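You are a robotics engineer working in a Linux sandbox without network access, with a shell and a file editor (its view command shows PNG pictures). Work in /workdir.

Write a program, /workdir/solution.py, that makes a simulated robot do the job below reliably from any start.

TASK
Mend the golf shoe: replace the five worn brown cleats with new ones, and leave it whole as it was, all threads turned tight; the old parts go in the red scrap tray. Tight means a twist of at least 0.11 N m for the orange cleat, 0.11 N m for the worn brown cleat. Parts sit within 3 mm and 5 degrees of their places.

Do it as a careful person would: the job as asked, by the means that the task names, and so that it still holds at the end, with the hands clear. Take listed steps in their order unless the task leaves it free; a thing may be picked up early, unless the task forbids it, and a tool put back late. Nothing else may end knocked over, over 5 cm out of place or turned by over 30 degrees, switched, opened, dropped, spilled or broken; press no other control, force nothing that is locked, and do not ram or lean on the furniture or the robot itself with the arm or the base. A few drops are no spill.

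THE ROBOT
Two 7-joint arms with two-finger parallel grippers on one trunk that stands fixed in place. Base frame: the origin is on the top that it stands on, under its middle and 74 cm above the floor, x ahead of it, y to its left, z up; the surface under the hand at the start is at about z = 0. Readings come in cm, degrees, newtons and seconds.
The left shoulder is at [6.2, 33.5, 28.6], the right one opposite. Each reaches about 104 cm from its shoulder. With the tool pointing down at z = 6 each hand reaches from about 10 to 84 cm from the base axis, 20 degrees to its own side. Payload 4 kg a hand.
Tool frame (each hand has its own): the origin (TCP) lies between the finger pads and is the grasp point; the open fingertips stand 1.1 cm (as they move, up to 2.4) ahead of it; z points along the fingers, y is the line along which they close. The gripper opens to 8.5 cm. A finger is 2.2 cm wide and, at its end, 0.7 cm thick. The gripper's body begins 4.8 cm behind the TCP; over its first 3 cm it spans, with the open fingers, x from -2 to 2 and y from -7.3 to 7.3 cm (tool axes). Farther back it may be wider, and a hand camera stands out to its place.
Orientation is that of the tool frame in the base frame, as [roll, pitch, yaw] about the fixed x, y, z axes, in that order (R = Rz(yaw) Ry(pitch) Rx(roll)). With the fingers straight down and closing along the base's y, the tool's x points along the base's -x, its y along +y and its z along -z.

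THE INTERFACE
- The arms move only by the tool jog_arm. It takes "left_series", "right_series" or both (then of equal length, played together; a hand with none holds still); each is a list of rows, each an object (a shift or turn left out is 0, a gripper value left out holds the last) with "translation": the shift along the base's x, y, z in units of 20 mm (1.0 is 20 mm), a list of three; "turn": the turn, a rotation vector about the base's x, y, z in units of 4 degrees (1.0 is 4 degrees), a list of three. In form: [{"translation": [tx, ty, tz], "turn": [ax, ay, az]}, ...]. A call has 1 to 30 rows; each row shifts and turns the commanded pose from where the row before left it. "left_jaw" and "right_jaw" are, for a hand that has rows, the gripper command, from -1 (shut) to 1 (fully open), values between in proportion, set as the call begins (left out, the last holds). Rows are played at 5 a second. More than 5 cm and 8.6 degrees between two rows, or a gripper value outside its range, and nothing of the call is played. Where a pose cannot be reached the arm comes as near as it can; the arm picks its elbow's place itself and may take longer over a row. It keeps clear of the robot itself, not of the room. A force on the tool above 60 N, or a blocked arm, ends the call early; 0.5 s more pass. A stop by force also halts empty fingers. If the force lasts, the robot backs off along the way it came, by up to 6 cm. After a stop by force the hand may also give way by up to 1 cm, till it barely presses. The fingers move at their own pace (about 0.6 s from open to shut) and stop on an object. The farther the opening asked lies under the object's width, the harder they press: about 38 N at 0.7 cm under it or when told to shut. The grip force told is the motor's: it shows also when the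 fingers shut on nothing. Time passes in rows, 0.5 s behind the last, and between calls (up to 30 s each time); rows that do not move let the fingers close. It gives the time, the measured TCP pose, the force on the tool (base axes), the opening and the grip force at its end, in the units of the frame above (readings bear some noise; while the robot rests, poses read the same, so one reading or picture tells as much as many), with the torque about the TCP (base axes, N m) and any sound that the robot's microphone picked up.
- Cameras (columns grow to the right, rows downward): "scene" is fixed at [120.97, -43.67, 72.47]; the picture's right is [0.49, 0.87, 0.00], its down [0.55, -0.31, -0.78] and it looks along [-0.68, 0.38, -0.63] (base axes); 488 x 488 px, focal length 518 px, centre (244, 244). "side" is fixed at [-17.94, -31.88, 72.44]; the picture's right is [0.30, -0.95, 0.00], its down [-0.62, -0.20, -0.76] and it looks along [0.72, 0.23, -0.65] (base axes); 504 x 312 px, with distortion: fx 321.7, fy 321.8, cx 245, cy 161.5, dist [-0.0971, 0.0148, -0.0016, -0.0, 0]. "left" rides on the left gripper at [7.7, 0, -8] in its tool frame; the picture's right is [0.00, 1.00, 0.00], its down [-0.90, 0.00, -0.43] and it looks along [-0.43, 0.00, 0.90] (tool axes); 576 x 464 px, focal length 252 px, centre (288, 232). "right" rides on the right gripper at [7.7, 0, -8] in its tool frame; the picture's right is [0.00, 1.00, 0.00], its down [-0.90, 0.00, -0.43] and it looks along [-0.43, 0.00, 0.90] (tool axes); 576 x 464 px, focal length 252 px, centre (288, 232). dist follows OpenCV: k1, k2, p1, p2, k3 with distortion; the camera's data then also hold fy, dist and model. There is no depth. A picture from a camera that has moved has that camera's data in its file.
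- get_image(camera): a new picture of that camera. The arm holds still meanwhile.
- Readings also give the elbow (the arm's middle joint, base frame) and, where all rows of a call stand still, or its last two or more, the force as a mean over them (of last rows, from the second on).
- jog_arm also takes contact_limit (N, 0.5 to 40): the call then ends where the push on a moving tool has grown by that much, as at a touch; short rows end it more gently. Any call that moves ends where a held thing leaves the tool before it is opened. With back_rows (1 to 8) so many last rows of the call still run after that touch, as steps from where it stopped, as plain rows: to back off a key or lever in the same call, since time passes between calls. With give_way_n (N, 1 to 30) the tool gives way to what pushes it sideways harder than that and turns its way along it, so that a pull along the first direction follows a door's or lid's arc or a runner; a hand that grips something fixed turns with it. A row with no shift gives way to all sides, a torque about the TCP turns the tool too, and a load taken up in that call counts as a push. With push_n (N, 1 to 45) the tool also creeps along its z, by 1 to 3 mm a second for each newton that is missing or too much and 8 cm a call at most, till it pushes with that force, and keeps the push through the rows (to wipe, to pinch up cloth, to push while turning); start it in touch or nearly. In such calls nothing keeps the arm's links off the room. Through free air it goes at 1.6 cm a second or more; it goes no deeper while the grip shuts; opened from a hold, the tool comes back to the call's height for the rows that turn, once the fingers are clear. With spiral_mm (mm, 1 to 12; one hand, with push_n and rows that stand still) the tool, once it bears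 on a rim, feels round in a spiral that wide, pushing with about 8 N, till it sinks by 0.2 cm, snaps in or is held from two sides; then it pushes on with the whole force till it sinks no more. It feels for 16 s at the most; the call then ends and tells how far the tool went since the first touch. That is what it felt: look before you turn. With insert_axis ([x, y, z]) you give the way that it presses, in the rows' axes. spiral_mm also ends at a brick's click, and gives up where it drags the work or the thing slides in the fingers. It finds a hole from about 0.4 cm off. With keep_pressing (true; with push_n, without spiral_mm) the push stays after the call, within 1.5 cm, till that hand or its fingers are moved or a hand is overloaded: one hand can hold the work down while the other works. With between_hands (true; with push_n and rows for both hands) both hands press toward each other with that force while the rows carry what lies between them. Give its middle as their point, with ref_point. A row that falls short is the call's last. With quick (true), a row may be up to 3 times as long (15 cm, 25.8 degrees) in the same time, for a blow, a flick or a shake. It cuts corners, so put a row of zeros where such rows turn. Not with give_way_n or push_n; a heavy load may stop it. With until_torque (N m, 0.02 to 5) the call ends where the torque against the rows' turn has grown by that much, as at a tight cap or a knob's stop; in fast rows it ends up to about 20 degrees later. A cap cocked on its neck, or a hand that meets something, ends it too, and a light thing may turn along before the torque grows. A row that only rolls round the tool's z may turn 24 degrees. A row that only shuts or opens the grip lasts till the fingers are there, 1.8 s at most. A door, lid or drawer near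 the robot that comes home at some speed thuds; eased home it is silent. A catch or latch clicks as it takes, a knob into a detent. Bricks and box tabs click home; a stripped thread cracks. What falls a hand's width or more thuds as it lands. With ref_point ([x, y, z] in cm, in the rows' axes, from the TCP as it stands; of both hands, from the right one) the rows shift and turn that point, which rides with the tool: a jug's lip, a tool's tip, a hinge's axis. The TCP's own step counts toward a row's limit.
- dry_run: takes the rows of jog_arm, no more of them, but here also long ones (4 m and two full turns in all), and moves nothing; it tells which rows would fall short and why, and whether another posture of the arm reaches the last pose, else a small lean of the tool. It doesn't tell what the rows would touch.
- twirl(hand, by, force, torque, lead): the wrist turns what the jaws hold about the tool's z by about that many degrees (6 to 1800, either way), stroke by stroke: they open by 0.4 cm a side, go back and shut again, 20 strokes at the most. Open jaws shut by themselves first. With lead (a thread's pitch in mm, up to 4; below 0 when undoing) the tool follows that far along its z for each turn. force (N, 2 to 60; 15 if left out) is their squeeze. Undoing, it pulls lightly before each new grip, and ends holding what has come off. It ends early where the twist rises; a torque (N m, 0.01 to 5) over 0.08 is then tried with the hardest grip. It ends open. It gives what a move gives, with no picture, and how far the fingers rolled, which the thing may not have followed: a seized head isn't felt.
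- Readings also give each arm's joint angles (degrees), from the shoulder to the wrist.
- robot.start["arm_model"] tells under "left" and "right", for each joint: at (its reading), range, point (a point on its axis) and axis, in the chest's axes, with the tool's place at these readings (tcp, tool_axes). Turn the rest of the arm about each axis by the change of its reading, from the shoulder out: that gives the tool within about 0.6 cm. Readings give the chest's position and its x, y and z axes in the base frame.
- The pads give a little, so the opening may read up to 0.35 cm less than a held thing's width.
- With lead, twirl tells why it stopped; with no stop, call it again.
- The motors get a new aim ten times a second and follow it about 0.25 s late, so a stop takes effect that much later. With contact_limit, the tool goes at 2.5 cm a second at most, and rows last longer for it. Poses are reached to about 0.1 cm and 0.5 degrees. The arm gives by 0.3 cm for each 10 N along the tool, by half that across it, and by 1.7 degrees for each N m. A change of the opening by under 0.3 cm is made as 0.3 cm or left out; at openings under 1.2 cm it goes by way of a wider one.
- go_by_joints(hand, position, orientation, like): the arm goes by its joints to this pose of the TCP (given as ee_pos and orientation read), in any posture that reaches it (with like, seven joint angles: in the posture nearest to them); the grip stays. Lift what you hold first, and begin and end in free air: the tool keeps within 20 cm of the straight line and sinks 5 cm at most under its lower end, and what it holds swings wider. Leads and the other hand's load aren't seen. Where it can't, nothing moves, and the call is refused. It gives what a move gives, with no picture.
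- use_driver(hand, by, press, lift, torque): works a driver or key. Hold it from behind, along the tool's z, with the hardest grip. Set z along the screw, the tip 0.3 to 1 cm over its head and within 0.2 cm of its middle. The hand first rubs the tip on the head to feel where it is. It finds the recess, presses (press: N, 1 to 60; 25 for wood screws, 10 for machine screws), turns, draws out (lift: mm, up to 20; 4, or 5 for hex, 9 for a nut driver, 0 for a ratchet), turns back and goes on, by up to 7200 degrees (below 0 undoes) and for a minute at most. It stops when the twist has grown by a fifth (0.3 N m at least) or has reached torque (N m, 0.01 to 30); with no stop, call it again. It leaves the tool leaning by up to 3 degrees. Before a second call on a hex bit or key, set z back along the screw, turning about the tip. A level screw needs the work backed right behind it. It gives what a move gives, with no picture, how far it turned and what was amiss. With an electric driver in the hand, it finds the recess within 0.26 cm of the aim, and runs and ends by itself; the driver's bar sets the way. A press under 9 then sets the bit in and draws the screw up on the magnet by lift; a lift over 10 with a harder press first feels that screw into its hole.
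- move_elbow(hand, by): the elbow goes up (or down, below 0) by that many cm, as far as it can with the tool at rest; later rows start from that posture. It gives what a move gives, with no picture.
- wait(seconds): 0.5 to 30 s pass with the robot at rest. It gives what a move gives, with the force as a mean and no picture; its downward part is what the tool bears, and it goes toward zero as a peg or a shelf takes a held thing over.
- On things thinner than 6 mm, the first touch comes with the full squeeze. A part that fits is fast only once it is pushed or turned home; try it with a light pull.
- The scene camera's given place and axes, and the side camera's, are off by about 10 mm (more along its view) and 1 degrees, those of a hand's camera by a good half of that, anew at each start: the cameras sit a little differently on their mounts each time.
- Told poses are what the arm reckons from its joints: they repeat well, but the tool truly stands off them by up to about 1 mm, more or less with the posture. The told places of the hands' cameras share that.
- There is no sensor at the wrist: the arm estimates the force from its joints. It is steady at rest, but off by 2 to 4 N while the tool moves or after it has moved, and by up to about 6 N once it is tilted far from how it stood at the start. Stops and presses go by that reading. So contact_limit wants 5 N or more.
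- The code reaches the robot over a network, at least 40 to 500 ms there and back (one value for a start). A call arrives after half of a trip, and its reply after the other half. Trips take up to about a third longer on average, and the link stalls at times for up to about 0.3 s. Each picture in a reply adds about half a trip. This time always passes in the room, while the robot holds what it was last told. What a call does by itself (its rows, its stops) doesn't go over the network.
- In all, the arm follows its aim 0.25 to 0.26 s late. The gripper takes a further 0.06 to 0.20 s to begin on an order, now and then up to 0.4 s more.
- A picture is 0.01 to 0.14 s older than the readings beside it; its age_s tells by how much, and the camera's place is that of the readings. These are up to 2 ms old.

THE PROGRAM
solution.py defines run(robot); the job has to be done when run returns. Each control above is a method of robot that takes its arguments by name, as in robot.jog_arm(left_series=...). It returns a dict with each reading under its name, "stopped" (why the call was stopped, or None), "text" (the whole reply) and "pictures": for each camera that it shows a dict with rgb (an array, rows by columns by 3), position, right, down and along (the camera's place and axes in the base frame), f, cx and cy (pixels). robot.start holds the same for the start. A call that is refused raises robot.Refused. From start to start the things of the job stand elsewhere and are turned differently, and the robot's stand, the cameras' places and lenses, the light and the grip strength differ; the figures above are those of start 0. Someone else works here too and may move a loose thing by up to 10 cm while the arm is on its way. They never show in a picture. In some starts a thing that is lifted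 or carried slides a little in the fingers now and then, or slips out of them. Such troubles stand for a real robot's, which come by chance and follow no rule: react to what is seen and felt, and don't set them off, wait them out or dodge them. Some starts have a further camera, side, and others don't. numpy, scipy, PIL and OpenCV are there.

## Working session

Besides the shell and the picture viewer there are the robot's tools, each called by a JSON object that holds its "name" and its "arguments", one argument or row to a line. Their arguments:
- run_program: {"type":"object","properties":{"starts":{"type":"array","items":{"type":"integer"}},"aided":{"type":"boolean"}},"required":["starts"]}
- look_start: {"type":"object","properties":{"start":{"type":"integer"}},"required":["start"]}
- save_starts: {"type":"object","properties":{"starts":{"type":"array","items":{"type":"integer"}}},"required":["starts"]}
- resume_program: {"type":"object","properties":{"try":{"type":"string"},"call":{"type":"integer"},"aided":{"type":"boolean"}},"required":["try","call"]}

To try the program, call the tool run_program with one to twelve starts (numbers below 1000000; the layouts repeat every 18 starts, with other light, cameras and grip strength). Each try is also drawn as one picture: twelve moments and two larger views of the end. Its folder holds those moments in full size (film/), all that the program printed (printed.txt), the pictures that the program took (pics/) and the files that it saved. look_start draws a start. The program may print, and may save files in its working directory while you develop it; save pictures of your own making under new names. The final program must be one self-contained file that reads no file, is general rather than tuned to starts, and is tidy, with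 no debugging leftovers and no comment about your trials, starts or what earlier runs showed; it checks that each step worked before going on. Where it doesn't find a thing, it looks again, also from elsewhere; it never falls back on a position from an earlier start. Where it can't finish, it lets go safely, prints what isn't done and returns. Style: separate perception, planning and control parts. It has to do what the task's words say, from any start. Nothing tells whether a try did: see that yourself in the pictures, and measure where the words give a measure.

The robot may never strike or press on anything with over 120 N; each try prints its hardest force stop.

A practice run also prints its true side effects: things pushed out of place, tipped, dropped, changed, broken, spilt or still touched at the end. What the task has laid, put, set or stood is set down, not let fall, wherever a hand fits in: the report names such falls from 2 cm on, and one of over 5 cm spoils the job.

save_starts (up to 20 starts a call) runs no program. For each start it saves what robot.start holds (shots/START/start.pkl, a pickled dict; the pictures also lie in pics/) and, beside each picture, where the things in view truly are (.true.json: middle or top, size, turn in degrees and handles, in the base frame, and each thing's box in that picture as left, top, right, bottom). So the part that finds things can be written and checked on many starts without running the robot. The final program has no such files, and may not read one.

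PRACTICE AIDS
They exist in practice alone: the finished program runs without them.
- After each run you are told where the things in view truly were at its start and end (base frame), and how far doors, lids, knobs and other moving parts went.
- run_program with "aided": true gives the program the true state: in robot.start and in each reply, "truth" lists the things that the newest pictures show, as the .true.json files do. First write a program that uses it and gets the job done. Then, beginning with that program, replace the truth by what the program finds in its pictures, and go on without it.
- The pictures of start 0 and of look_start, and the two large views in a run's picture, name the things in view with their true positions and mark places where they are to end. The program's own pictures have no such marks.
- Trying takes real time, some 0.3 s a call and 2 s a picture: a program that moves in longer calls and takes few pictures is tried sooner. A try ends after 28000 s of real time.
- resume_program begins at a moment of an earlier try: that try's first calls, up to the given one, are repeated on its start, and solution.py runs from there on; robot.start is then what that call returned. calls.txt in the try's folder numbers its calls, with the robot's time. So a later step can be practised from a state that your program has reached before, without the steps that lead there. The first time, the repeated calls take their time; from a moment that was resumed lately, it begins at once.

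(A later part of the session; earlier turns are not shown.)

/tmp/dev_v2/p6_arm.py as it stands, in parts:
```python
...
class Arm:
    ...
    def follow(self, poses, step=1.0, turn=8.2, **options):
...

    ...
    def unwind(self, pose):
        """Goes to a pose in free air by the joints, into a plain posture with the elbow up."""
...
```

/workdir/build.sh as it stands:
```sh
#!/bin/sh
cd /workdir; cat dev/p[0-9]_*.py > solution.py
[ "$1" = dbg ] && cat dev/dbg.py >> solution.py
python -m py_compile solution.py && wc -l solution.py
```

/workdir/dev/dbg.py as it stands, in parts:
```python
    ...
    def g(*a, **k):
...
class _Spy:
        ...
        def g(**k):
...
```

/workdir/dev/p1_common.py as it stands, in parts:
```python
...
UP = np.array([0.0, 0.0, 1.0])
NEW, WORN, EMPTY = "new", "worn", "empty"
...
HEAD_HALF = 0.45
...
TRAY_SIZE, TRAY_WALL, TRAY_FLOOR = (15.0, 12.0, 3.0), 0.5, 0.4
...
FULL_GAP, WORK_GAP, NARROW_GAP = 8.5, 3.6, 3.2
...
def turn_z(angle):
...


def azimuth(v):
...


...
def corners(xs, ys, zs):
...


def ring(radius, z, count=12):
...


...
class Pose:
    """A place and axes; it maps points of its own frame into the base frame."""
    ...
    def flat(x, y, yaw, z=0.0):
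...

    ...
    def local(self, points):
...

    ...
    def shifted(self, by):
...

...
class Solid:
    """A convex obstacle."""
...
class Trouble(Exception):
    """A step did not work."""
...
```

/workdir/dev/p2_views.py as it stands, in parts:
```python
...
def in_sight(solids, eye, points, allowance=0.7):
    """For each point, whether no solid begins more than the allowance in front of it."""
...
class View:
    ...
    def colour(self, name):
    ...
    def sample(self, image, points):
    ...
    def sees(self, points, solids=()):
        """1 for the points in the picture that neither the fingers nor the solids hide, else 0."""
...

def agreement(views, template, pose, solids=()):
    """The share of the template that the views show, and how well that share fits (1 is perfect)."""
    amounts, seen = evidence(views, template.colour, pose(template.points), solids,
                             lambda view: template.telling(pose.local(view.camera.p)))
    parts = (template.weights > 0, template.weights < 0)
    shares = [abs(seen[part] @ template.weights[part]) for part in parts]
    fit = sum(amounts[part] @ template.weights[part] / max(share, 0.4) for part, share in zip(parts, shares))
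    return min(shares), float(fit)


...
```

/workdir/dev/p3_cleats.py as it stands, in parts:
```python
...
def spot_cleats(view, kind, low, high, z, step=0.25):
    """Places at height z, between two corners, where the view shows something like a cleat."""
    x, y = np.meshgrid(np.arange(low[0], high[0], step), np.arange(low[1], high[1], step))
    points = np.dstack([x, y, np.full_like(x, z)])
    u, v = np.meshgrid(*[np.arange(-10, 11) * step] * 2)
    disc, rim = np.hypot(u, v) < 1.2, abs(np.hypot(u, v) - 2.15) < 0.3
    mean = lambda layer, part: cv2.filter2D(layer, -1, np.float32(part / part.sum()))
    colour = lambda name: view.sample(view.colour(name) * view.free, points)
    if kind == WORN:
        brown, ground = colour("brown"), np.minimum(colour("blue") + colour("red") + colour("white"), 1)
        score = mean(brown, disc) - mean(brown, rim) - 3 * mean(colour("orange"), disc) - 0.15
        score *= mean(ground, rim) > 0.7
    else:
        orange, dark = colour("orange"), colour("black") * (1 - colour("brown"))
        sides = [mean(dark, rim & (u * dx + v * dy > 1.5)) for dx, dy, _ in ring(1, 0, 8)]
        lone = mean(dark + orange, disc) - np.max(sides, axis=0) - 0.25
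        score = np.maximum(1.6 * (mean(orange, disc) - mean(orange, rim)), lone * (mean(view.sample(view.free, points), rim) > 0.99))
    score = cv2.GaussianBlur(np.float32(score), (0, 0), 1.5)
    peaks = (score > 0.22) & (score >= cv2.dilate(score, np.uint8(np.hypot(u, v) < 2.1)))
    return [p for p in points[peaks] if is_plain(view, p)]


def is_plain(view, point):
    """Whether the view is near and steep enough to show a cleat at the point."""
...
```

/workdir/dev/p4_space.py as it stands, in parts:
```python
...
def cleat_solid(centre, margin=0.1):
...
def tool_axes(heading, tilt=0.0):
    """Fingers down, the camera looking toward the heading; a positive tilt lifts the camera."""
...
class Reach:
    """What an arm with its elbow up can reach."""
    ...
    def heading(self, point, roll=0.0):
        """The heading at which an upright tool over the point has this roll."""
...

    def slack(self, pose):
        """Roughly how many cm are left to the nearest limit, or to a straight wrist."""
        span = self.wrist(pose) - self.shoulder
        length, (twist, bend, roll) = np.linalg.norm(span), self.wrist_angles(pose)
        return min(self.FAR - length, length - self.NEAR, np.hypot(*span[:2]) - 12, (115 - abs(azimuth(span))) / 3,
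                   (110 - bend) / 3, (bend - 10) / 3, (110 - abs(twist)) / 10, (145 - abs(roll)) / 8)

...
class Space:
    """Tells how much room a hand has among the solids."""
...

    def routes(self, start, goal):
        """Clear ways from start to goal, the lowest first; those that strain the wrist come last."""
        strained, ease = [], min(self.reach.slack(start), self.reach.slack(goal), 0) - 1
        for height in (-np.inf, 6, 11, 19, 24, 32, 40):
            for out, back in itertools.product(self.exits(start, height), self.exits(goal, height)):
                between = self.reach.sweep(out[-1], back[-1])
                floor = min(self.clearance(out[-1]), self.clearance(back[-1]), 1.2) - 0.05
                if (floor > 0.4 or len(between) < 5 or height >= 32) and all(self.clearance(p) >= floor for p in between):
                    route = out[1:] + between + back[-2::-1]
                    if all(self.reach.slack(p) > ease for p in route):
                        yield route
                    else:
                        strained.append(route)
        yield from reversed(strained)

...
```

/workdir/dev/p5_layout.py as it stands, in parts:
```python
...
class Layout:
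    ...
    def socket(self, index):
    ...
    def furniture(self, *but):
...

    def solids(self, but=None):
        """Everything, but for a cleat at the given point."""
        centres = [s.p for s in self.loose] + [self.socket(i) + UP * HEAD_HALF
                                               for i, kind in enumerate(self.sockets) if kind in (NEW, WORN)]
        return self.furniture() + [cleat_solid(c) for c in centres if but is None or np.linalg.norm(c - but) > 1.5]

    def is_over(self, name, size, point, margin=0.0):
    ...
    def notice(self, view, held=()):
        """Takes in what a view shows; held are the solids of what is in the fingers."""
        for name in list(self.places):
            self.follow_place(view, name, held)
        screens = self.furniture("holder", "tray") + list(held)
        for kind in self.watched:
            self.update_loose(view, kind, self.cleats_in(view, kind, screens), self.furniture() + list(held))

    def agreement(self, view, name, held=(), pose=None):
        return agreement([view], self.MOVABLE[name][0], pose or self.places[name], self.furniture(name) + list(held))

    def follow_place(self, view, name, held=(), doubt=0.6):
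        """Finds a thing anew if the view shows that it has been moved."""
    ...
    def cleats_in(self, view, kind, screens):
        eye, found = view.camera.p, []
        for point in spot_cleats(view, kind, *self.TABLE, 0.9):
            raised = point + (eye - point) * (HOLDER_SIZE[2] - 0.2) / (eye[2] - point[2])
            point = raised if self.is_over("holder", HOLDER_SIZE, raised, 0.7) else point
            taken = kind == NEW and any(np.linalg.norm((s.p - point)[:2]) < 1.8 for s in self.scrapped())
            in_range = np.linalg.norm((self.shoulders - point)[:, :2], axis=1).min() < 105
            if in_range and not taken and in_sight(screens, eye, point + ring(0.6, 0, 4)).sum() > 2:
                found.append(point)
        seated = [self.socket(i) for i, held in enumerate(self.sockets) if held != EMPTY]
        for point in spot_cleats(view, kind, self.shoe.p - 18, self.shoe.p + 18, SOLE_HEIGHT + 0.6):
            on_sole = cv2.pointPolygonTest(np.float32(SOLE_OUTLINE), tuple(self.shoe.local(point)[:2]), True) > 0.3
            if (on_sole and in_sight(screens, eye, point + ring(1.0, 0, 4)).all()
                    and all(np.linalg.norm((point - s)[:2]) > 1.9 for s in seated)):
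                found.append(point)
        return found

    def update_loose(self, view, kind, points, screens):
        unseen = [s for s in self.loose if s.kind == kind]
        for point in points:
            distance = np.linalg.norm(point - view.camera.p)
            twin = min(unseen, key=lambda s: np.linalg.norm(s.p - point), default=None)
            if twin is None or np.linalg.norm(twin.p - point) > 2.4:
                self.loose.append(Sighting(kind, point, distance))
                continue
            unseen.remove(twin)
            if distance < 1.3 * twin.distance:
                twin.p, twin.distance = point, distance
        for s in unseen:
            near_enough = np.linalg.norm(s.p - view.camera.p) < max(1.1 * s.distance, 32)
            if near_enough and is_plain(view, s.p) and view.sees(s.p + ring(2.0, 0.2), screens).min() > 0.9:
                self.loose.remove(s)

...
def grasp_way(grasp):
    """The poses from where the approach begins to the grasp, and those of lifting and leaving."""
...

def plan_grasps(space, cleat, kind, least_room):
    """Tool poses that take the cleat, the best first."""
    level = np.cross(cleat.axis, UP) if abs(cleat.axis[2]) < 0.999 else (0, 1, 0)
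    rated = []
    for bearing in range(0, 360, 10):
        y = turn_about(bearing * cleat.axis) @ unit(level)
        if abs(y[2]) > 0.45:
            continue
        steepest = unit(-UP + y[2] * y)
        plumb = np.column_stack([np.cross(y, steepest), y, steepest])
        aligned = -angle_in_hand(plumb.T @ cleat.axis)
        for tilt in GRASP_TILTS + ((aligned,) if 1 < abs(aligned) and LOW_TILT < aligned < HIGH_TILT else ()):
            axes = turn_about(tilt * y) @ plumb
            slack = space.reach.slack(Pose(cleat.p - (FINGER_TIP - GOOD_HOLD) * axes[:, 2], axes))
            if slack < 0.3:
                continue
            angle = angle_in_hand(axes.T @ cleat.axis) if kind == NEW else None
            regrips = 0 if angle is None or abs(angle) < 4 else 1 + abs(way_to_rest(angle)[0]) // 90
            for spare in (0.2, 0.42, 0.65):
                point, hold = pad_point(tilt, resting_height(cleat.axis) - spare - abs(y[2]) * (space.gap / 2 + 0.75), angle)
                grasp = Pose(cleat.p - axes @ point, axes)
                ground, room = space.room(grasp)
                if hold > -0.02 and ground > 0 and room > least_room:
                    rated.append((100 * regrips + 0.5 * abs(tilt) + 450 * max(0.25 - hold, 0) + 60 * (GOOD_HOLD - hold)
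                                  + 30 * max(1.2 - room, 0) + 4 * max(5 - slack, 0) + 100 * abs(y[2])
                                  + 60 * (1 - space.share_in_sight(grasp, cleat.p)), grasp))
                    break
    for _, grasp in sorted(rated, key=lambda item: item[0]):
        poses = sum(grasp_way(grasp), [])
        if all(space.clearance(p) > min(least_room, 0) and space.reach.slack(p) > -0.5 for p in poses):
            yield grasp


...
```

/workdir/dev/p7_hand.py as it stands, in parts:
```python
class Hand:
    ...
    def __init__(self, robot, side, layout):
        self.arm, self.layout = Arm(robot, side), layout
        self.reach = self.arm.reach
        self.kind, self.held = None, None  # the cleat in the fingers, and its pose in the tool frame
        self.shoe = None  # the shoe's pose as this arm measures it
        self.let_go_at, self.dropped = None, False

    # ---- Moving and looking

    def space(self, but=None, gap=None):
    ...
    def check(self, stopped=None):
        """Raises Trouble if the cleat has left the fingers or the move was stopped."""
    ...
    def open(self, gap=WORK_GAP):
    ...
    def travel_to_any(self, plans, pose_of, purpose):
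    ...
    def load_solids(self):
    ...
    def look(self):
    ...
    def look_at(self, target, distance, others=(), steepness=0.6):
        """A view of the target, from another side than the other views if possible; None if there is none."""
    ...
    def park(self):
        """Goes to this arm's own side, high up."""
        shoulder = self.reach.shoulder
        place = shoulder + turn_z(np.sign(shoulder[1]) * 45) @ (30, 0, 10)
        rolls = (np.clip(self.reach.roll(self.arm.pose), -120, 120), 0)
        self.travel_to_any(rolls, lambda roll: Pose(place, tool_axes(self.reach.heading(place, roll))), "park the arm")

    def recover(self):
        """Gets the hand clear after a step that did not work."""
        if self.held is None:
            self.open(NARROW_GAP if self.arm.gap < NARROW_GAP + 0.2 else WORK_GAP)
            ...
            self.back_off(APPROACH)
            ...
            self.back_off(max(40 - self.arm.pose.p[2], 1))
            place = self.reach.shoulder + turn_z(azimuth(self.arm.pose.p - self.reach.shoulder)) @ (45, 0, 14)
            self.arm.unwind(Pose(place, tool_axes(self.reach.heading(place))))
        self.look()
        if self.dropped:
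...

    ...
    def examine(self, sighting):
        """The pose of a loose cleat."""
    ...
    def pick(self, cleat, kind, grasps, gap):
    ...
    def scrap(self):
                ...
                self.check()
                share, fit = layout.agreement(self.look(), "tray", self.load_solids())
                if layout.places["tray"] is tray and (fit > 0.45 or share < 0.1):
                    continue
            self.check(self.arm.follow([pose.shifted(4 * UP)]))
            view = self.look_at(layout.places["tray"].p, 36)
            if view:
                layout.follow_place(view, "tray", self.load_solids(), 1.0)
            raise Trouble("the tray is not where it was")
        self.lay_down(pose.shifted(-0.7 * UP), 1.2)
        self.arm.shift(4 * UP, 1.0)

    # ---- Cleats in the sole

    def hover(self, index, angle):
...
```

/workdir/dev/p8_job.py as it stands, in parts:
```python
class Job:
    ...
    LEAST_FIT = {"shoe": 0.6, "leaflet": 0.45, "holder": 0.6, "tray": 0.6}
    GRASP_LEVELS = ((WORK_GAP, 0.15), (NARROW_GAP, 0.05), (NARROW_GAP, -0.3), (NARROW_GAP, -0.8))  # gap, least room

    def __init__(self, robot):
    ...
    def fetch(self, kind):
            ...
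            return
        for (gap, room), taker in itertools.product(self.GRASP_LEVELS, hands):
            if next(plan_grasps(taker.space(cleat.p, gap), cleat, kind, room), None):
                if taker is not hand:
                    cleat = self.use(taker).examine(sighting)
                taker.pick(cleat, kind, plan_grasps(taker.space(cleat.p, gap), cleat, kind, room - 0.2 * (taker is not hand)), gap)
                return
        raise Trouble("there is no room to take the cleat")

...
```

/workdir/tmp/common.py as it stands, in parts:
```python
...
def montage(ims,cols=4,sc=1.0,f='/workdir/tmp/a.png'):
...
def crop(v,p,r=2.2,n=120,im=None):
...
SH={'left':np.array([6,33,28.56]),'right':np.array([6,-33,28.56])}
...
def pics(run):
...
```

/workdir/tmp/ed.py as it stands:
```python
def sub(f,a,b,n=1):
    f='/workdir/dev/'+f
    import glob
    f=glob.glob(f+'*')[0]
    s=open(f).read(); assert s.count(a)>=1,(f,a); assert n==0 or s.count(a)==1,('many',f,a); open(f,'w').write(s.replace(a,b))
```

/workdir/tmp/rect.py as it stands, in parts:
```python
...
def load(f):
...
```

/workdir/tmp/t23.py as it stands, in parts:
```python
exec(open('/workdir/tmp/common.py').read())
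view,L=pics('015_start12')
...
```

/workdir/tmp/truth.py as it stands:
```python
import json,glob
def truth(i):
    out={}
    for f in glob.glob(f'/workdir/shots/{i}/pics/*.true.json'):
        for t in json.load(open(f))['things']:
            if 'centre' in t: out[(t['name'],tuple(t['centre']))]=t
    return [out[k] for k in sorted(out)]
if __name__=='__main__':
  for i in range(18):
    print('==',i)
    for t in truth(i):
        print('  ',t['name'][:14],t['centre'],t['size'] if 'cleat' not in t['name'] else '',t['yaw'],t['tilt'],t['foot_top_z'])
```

```bash
cd /workdir && export OMP_NUM_THREADS=1 && cat > tmp/t24.py <<'E'
exec(open('/workdir/tmp/common.py').read())
import collections
runs=sys.argv[2:]; tag=sys.argv[1]
C=collections.Counter(); FP=[]; FN=[]
for run in runs:
    view,L=pics(run); L.sockets=[NEW]*7
    for i in range(0,view.n):
        P=view.P[i]
        if P[2]<3.0 or not P[5].any(): continue
        if np.linalg.norm((np.array(P[0]['position'])-L.shoe.p)[:2])<12 and i%4: continue
        v=view(i); T=[t for t in v.truth or [] if 'centre' in t and 'cleat' in t['name'] and 'holder' not in t['name']]
        for kind,nm in ((WORN,'worn'),(NEW,'orange')):
            pts=[p for p in L.cleats_in(v,kind,L.furniture('holder','tray'))]
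            tt=[np.array(t['centre']) for t in T if nm in t['name'] and t['centre'][2]<6]
            for p in pts:
                if not any(np.linalg.norm((p-c)[:2])<2.0 for c in tt):
                    C[kind,'fp']+=1; FP.append((kind,run,i,p,crop(v,p,5,100)))
            for c in tt:
                if is_plain(v,c) and np.linalg.norm(c-v.camera.p)<45 and v.sees(c+ring(2.0,0.2),L.furniture()).min()>0.9:
                    ok=any(np.linalg.norm((p-c)[:2])<2.0 for p in pts); C[kind,'hit' if ok else 'miss']+=1
                    if not ok: FN.append((kind,run,i,c,crop(v,c,5,100)))
print(sorted(C.items())); pickle.dump((FP,FN),open(f'/workdir/tmp/spot_{tag}.pkl','wb'))
E
(python tmp/t24.py a 015_start12 015_start11 015_start4 015_start5 015_start13 & python tmp/t24.py b 015_start6 015_start7 015_start8 015_start10 015_start15; wait)
cat > tmp/t25.py <<'E'
exec(open('/workdir/tmp/common.py').read())
FP=[];FN=[]
for t in 'ab':
    a,b=pickle.load(open(f'/workdir/tmp/spot_{t}.pkl','rb')); FP+=a; FN+=b
def lab(e,c):
    im=np.uint8(np.clip(e[4],0,255)).copy(); cv2.putText(im,f'{e[0][0]} {e[1][9:]}:{e[2]}',(1,11),0,0.38,c,1); return im
A=[lab(e,(255,255,0)) for e in FP]; B=[lab(e,(0,255,0)) for e in FN]
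A=A[::max(1,len(A)//56+1)]; B=B[::max(1,len(B)//42+1)]
montage(A+B,14,1.1)
E
python tmp/t25.py
```

```text
[(('new', 'fp'), 2), (('new', 'hit'), 97), (('worn', 'hit'), 54), (('worn', 'miss'), 1)]
[(('new', 'fp'), 14), (('new', 'hit'), 182), (('new', 'miss'), 1), (('worn', 'hit'), 289), (('worn', 'miss'), 40)]
```

View /workdir/tmp/a.png

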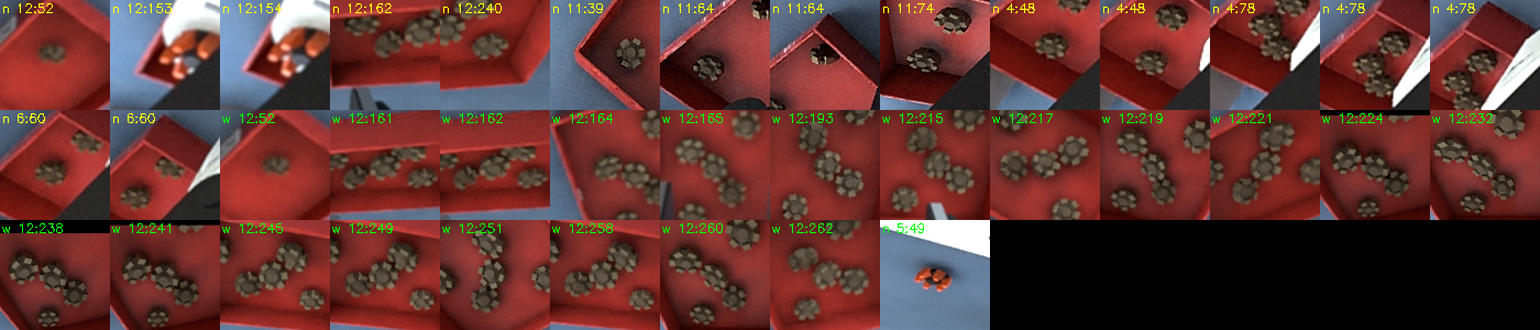

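```bash
cd /workdir && cp -r dev /tmp/dev_v3 && export OMP_NUM_THREADS=1 && cat > tmp/e.py <<'E'
exec(open('tmp/ed.py').read())
sub('p3','''    if kind == WORN:
        brown, ground = colour("brown"), np.minimum(colour("blue") + colour("red") + colour("white"), 1)
        score = mean(brown, disc) - mean(brown, rim) - 3 * mean(colour("orange"), disc) - 0.15
        score *= mean(ground, rim) > 0.7
    else:
        orange, dark = colour("orange"), colour("black") * (1 - colour("brown"))
        sides = [mean(dark, rim & (u * dx + v * dy > 1.5)) for dx, dy, _ in ring(1, 0, 8)]
        lone = mean(dark + orange, disc) - np.max(sides, axis=0) - 0.25
        score = np.maximum(1.6 * (mean(orange, disc) - mean(orange, rim)), lone * (mean(view.sample(view.free, points), rim) > 0.99))
''','''    brown, orange, on_red = colour("brown"), colour("orange"), mean(colour("red"), rim) > 0.35
    if kind == WORN:
        on_ground = mean(np.minimum(colour("blue") + colour("red") + colour("white"), 1), rim) > 0.7
        score = np.where(on_red, mean(brown - orange, disc) - 0.05,
                         on_ground * (mean(brown - 3 * orange, disc) - mean(brown, rim) - 0.15))
    else:
        dark, whole = colour("black") * (1 - brown), mean(view.sample(view.free, points), rim) > 0.99
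        sides = [mean(dark, rim & (u * dx + v * dy > 1.5)) for dx, dy, _ in ring(1, 0, 8)]
        upside_down = (mean(dark + orange, disc) - np.max(sides, axis=0) - 0.25) * (whole & ~on_red)
        score = np.maximum(1.6 * (mean(orange, disc) - mean(orange, rim) - on_red * mean(brown, disc)), upside_down)
''')
sub('p5','''            if near_enough and is_plain(view, s.p) and view.sees(s.p + ring(2.0, 0.2), screens).min() > 0.9:
''','''            gone = kind == NEW or view.sample(view.colour("brown"), s.p + ring(0.6, 0)).mean() < 0.4
            if gone and near_enough and is_plain(view, s.p) and view.sees(s.p + ring(2.0, 0.2), screens).min() > 0.9:
''')
# routes by way of the open space
sub('p4','''    def routes(self, start, goal):
        """Clear ways from start to goal, the lowest first; those that strain the wrist come last."""
''','''    def routes(self, start, goal):
        """Clear ways from start to goal; the last ones go through the open space before the shoulder."""
        yield from self.direct_routes(start, goal)
        for roll in (np.clip(self.reach.roll(start), -120, 120), 0):
            middle = self.reach.high_pose(0, roll)
            for first, second in zip(self.direct_routes(start, middle), self.direct_routes(middle, goal)):
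                yield first + second

    def direct_routes(self, start, goal):
        """The lowest way first; those that strain the wrist come last."""
''')
sub('p4','''    def slack(self, pose):''','''    def high_pose(self, bearing, roll=0.0, radius=36.0):
        """An upright pose that is higher than all things on the table."""
        place = self.shoulder + turn_z(bearing) @ (radius, 0, 11)
        return Pose(place, tool_axes(self.heading(place, roll)))

    def slack(self, pose):''')
sub('p7','''        shoulder = self.reach.shoulder
        place = shoulder + turn_z(np.sign(shoulder[1]) * 45) @ (30, 0, 10)
        rolls = (np.clip(self.reach.roll(self.arm.pose), -120, 120), 0)
        self.travel_to_any(rolls, lambda roll: Pose(place, tool_axes(self.reach.heading(place, roll))), "park the arm")
''','''        bearing, rolls = np.sign(self.reach.shoulder[1]) * 45, (np.clip(self.reach.roll(self.arm.pose), -120, 120), 0)
        self.travel_to_any(rolls, lambda roll: self.reach.high_pose(bearing, roll, 30), "park the arm")
''')
sub('p7','''            place = self.reach.shoulder + turn_z(azimuth(self.arm.pose.p - self.reach.shoulder)) @ (45, 0, 14)
            self.arm.unwind(Pose(place, tool_axes(self.reach.heading(place))))
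''','''            self.arm.unwind(self.reach.high_pose(azimuth(self.arm.pose.p - self.reach.shoulder), 0, 45))
''')
# far reach
sub('p5','def plan_grasps(space, cleat, kind, least_room):','def plan_grasps(space, cleat, kind, least_room, least_slack):')
sub('p5','''            if slack < 0.3:
                continue
            angle =''','''            if slack < least_slack:
                continue
            angle =''')
sub('p5','space.reach.slack(p) > -0.5 for p in poses','space.reach.slack(p) > least_slack - 0.8 for p in poses')
sub('p8','''    GRASP_LEVELS = ((WORK_GAP, 0.15), (NARROW_GAP, 0.05), (NARROW_GAP, -0.3), (NARROW_GAP, -0.8))  # gap, least room
''','''    # The fingers' gap, the least room and the least slack for a grasp, from easy to cramped.
    GRASP_LEVELS = ((WORK_GAP, 0.15, 0.3), (NARROW_GAP, 0.05, 0.3), (NARROW_GAP, 0.05, -0.8),
                    (NARROW_GAP, -0.3, -0.8), (NARROW_GAP, -0.8, -0.8))
''')
sub('p8','''        for (gap, room), taker in itertools.product(self.GRASP_LEVELS, hands):
            if next(plan_grasps(taker.space(cleat.p, gap), cleat, kind, room), None):
                if taker is not hand:
                    cleat = self.use(taker).examine(sighting)
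                taker.pick(cleat, kind, plan_grasps(taker.space(cleat.p, gap), cleat, kind, room - 0.2 * (taker is not hand)), gap)
                return
''','''        for (gap, room, slack), taker in itertools.product(self.GRASP_LEVELS, hands):
            if next(plan_grasps(taker.space(cleat.p, gap), cleat, kind, room, slack), None):
                if taker is not hand:
                    cleat, room, slack = self.use(taker).examine(sighting), room - 0.2, slack - 0.2
                taker.pick(cleat, kind, plan_grasps(taker.space(cleat.p, gap), cleat, kind, room, slack), gap)
                return
''')
# tray check
sub('p2','''def agreement(views, template, pose, solids=()):
    """The share of the template that the views show, and how well that share fits (1 is perfect)."""''','''def agreement(views, template, pose, solids=(), enough=0.4):
    """The share of the template that the views show, and its fit: 1 if all is right and enough of it is shown."""''')
sub('p2','max(share, 0.4)','max(share, enough)')
sub('p5','''    def agreement(self, view, name, held=(), pose=None):
        return agreement([view], self.MOVABLE[name][0], pose or self.places[name], self.furniture(name) + list(held))
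''','''    def agreement(self, view, name, held=(), pose=None, **options):
        template, screens = self.MOVABLE[name][0], self.furniture(name) + list(held)
        return agreement([view], template, pose or self.places[name], screens, **options)
''')
sub('p7','''                share, fit = layout.agreement(self.look(), "tray", self.load_solids())
                if layout.places["tray"] is tray and (fit > 0.45 or share < 0.1):
                    continue
            self.check(self.arm.follow([pose.shifted(4 * UP)]))
            view = self.look_at(layout.places["tray"].p, 36)
            if view:
                layout.follow_place(view, "tray", self.load_solids(), 1.0)
            raise Trouble("the tray is not where it was")
''','''                share, fit = layout.agreement(self.look(), "tray", self.load_solids(), enough=0.1)
                if layout.places["tray"] is tray and (fit > 0.5 or share < 0.1 or tray is self.checked_tray):
                    continue
            self.check(self.arm.follow([pose.shifted(4 * UP)]))
            self.check_tray()
            raise Trouble("the tray is not where it was")
        self.checked_tray = None
''')
sub('p7','''    # ---- Cleats in the sole
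''','''    def check_tray(self):
        """Looks at the tray from afar, and notes its pose if it fits."""
        layout = self.layout
        view = self.look_at(layout.places["tray"].p, 36)
        if view:
            layout.follow_place(view, "tray", self.load_solids(), 1.0)
            if layout.agreement(view, "tray", self.load_solids())[1] > 0.65:
                self.checked_tray = layout.places["tray"]

    # ---- Cleats in the sole
''')
sub('p7','''        self.let_go_at, self.dropped = None, False
''','''        self.let_go_at, self.dropped = None, False
        self.checked_tray = None
''')
E
python tmp/e.py && ./build.sh dbg && (python tmp/t24.py a 015_start12 015_start11 015_start4 015_start5 015_start13 & python tmp/t24.py b 015_start6 015_start7 015_start8 015_start10 015_start15; wait); python tmp/t25.py
cat > tmp/t26.py <<'E'
exec(open('/workdir/tmp/common.py').read())
for run in ['015_start%d'%i for i in (7,15,12,13,5,6,8,10,11,4)]:
    view,L=pics(run); out=[]; seen=0
    for i in range(view.n):
        P=view.P[i]
        if P[2]>2.6 or len(out)>7: continue
        v=view(i)
        if not L.is_over('tray',TRAY_SIZE,v.tool.p,-2) or v.tool.p[2]>9: continue
        held=[Solid(v.tool((0,0,2.1))+corners(*[(-1.6,1.6)]*3))]
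        s,f=L.agreement(v,'tray',held,enough=0.1)
        moved=[L.agreement(v,'tray',held,L.places['tray'].shifted(d),enough=0.1) for d in ring(3,0,6)]
        out.append('%.2f/%.2f(%.2f)'%(s,f,max(m[1] for m in moved)))
    print(run,*out)
E
python tmp/t26.py
```

```text
1978 solution.py
[(('new', 'hit'), 97), (('worn', 'hit'), 55)]
[(('new', 'fp'), 2), (('new', 'hit'), 182), (('new', 'miss'), 1), (('worn', 'hit'), 322), (('worn', 'miss'), 7)]
015_start7 0.30/1.00(0.81) 0.12/1.00(0.90) 0.29/0.99(0.81) 0.12/1.00(0.90) 0.29/0.99(0.82) 0.12/1.00(0.94) 0.28/0.99(0.80) 0.12/1.00(0.90)
015_start15 0.35/1.00(0.83) 0.13/1.00(0.93) 0.37/1.00(0.83) 0.13/1.00(0.88) 0.37/0.99(0.83) 0.12/1.00(0.90) 0.37/0.99(0.81) 0.11/1.00(0.95)
015_start12 0.33/0.93(0.77) 0.12/0.93(0.93) 0.33/0.93(0.77) 0.13/0.88(0.89) 0.33/0.93(0.77) 0.12/0.87(0.91) 0.33/0.93(0.77) 0.13/0.88(0.93)
015_start13 0.37/1.00(0.80) 0.14/0.99(0.88) 0.38/0.99(0.81) 0.15/0.99(0.87) 0.38/0.99(0.80) 0.15/1.00(0.89) 0.39/1.00(0.80) 0.15/0.99(0.90)
015_start5 0.44/1.00(0.73) 0.35/0.97(0.78) 0.43/0.98(0.66) 0.39/0.89(0.64) 0.61/0.96(0.71) 0.58/0.89(0.45) 0.42/0.91(0.75) 0.35/0.90(0.77)
015_start6 0.37/1.00(0.78) 0.21/0.96(0.69) 0.45/0.94(0.52) 0.39/0.92(0.53) 0.50/0.94(0.82) 0.38/0.92(0.84) 0.40/0.90(0.60) 0.35/0.85(0.62)
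015_start8 0.43/0.97(0.66) 0.32/0.97(0.72) 0.55/0.99(0.56) 0.47/0.98(0.57) 0.49/0.95(0.83) 0.34/0.93(0.85) 0.41/0.84(0.54) 0.31/0.81(0.60)
015_start10 0.52/1.00(0.48) 0.37/0.99(0.53) 0.40/0.96(0.51) 0.33/0.94(0.60) 0.60/0.95(0.52) 0.56/0.92(0.53) 0.58/0.92(0.39) 0.57/0.90(0.50)
015_start11 0.55/0.99(0.84) 0.39/0.99(0.92) 0.55/0.94(0.59) 0.42/0.89(0.62) 0.41/0.88(0.59) 0.28/0.77(0.63) 0.50/0.80(0.50) 0.40/0.82(0.48)
015_start4 0.44/0.99(0.56) 0.35/0.93(0.54) 0.34/0.94(0.73) 0.09/0.93(0.80) 0.67/0.95(0.70) 0.51/0.93(0.75) 0.61/0.92(0.72) 0.58/0.92(0.62)
```

View /workdir/tmp/a.png

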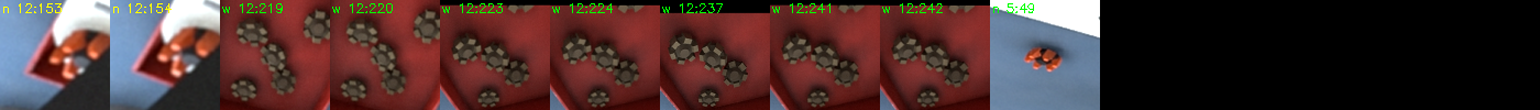

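```bash
cd /workdir && export OMP_NUM_THREADS=1 && cat > tmp/e.py <<'E'
exec(open('tmp/ed.py').read())
sub('p5','''    def solids(self, but=None):
        """Everything, but for a cleat at the given point."""
        centres = [s.p for s in self.loose] + [self.socket(i) + UP * HEAD_HALF
                                               for i, kind in enumerate(self.sockets) if kind in (NEW, WORN)]
''','''    def seated(self):
        """The middles of the cleats in the sole."""
        return [self.socket(i) + UP * HEAD_HALF for i, kind in enumerate(self.sockets) if kind in (NEW, WORN)]

    def solids(self, but=None):
        """Everything, but for a cleat at the given point."""
        centres = [s.p for s in self.loose] + self.seated()
''')
sub('p5','''        screens = self.furniture("holder", "tray") + list(held)
''','''        screens = self.furniture("holder", "tray") + list(held) + [cleat_solid(c, 0.4) for c in self.seated()]
''')
sub('p5','''        seated = [self.socket(i) for i, held in enumerate(self.sockets) if held != EMPTY]
''','')
sub('p5','''            if (on_sole and in_sight(screens, eye, point + ring(1.0, 0, 4)).all()
                    and all(np.linalg.norm((point - s)[:2]) > 1.9 for s in seated)):
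''','''            if (on_sole and in_sight(screens, eye, point + ring(1.0, 0, 4)).sum() > 2
                    and all(np.linalg.norm((point - c)[:2]) > 1.9 for c in self.seated())):
''')
E
python tmp/e.py; ./build.sh dbg; cat > tmp/t23.py <<'E'
exec(open('/workdir/tmp/common.py').read())
view,L=pics('015_start12')
R=Reach(SH['right'])
for xy in ((101.3,-2.75),(102,-2),(99,3),(102.5,-8),(104,-12),(103,-3)):
    cleat=Pose.flat(*xy,92,0.94)
    for gap,room,slack in Job.GRASP_LEVELS:
        sp=Space(R,L.furniture(),gap); g=next(plan_grasps(sp,cleat,NEW,room,slack),None)
        if g: print(xy,gap,room,slack,g.axis,np.array(sp.room(g)),'%.2f'%R.slack(g),g.local(cleat.p),[round(R.slack(p),1) for p in sum(grasp_way(g),[])]); break
    else: print(xy,'none',np.linalg.norm(cleat.p-R.shoulder))
view,L=pics('015_start11')
v=view(33); sp=Space(R,L.solids(),3.6); goal=Pose(np.array([59.81,8.03,8.05]),tool_axes(140,35)); print(goal.axis)
t=time.time(); print([len(r) for r in sp.direct_routes(v.tool,goal)],[len(r) for r in itertools.islice(sp.routes(v.tool,goal),3)],time.time()-t)
E
python tmp/t23.py
```

```text
1980 solution.py
(101.3, -2.75) 3.2 0.05 -0.8 [ 0.84  0.15 -0.53] [0.36 0.21] -0.79 [-0.75  0.    2.  ] [0.1, 0.6, np.float64(0.5), np.float64(-0.8), np.float64(-0.7), np.float64(0.6), 0.7, 0.1]
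(102, -2) none 104.59380670001451
(99, 3) 3.2 0.05 -0.8 [ 0.73  0.42 -0.53] [0.36 0.21] -0.65 [-0.75  0.    2.  ] [0.5, 1.0, np.float64(0.7), np.float64(-0.7), np.float64(-0.6), np.float64(0.8), 1.1, 0.6]
(102.5, -8) 3.2 0.05 -0.8 [ 0.8   0.29 -0.53] [0.15 1.15] -0.24 [-0.5 -0.   2. ] [-1.0, -0.7, -0.1, np.float64(0.8), np.float64(-0.2), np.float64(-0.1), np.float64(0.9), 0.0, -0.6, -0.9]
(104, -12) 3.2 0.05 -0.8 [ 0.84  0.3  -0.45] [0.15 1.81] 0.08 [-0.5  0.   2. ] [-1.1, 0.2, 0.0, np.float64(0.1), np.float64(0.2), 0.1, 0.2, -0.9]
(103, -3) none 105.22292715943613
[ 0.44 -0.37 -0.82]
[] [107, 111, 118] 2.019186496734619
```

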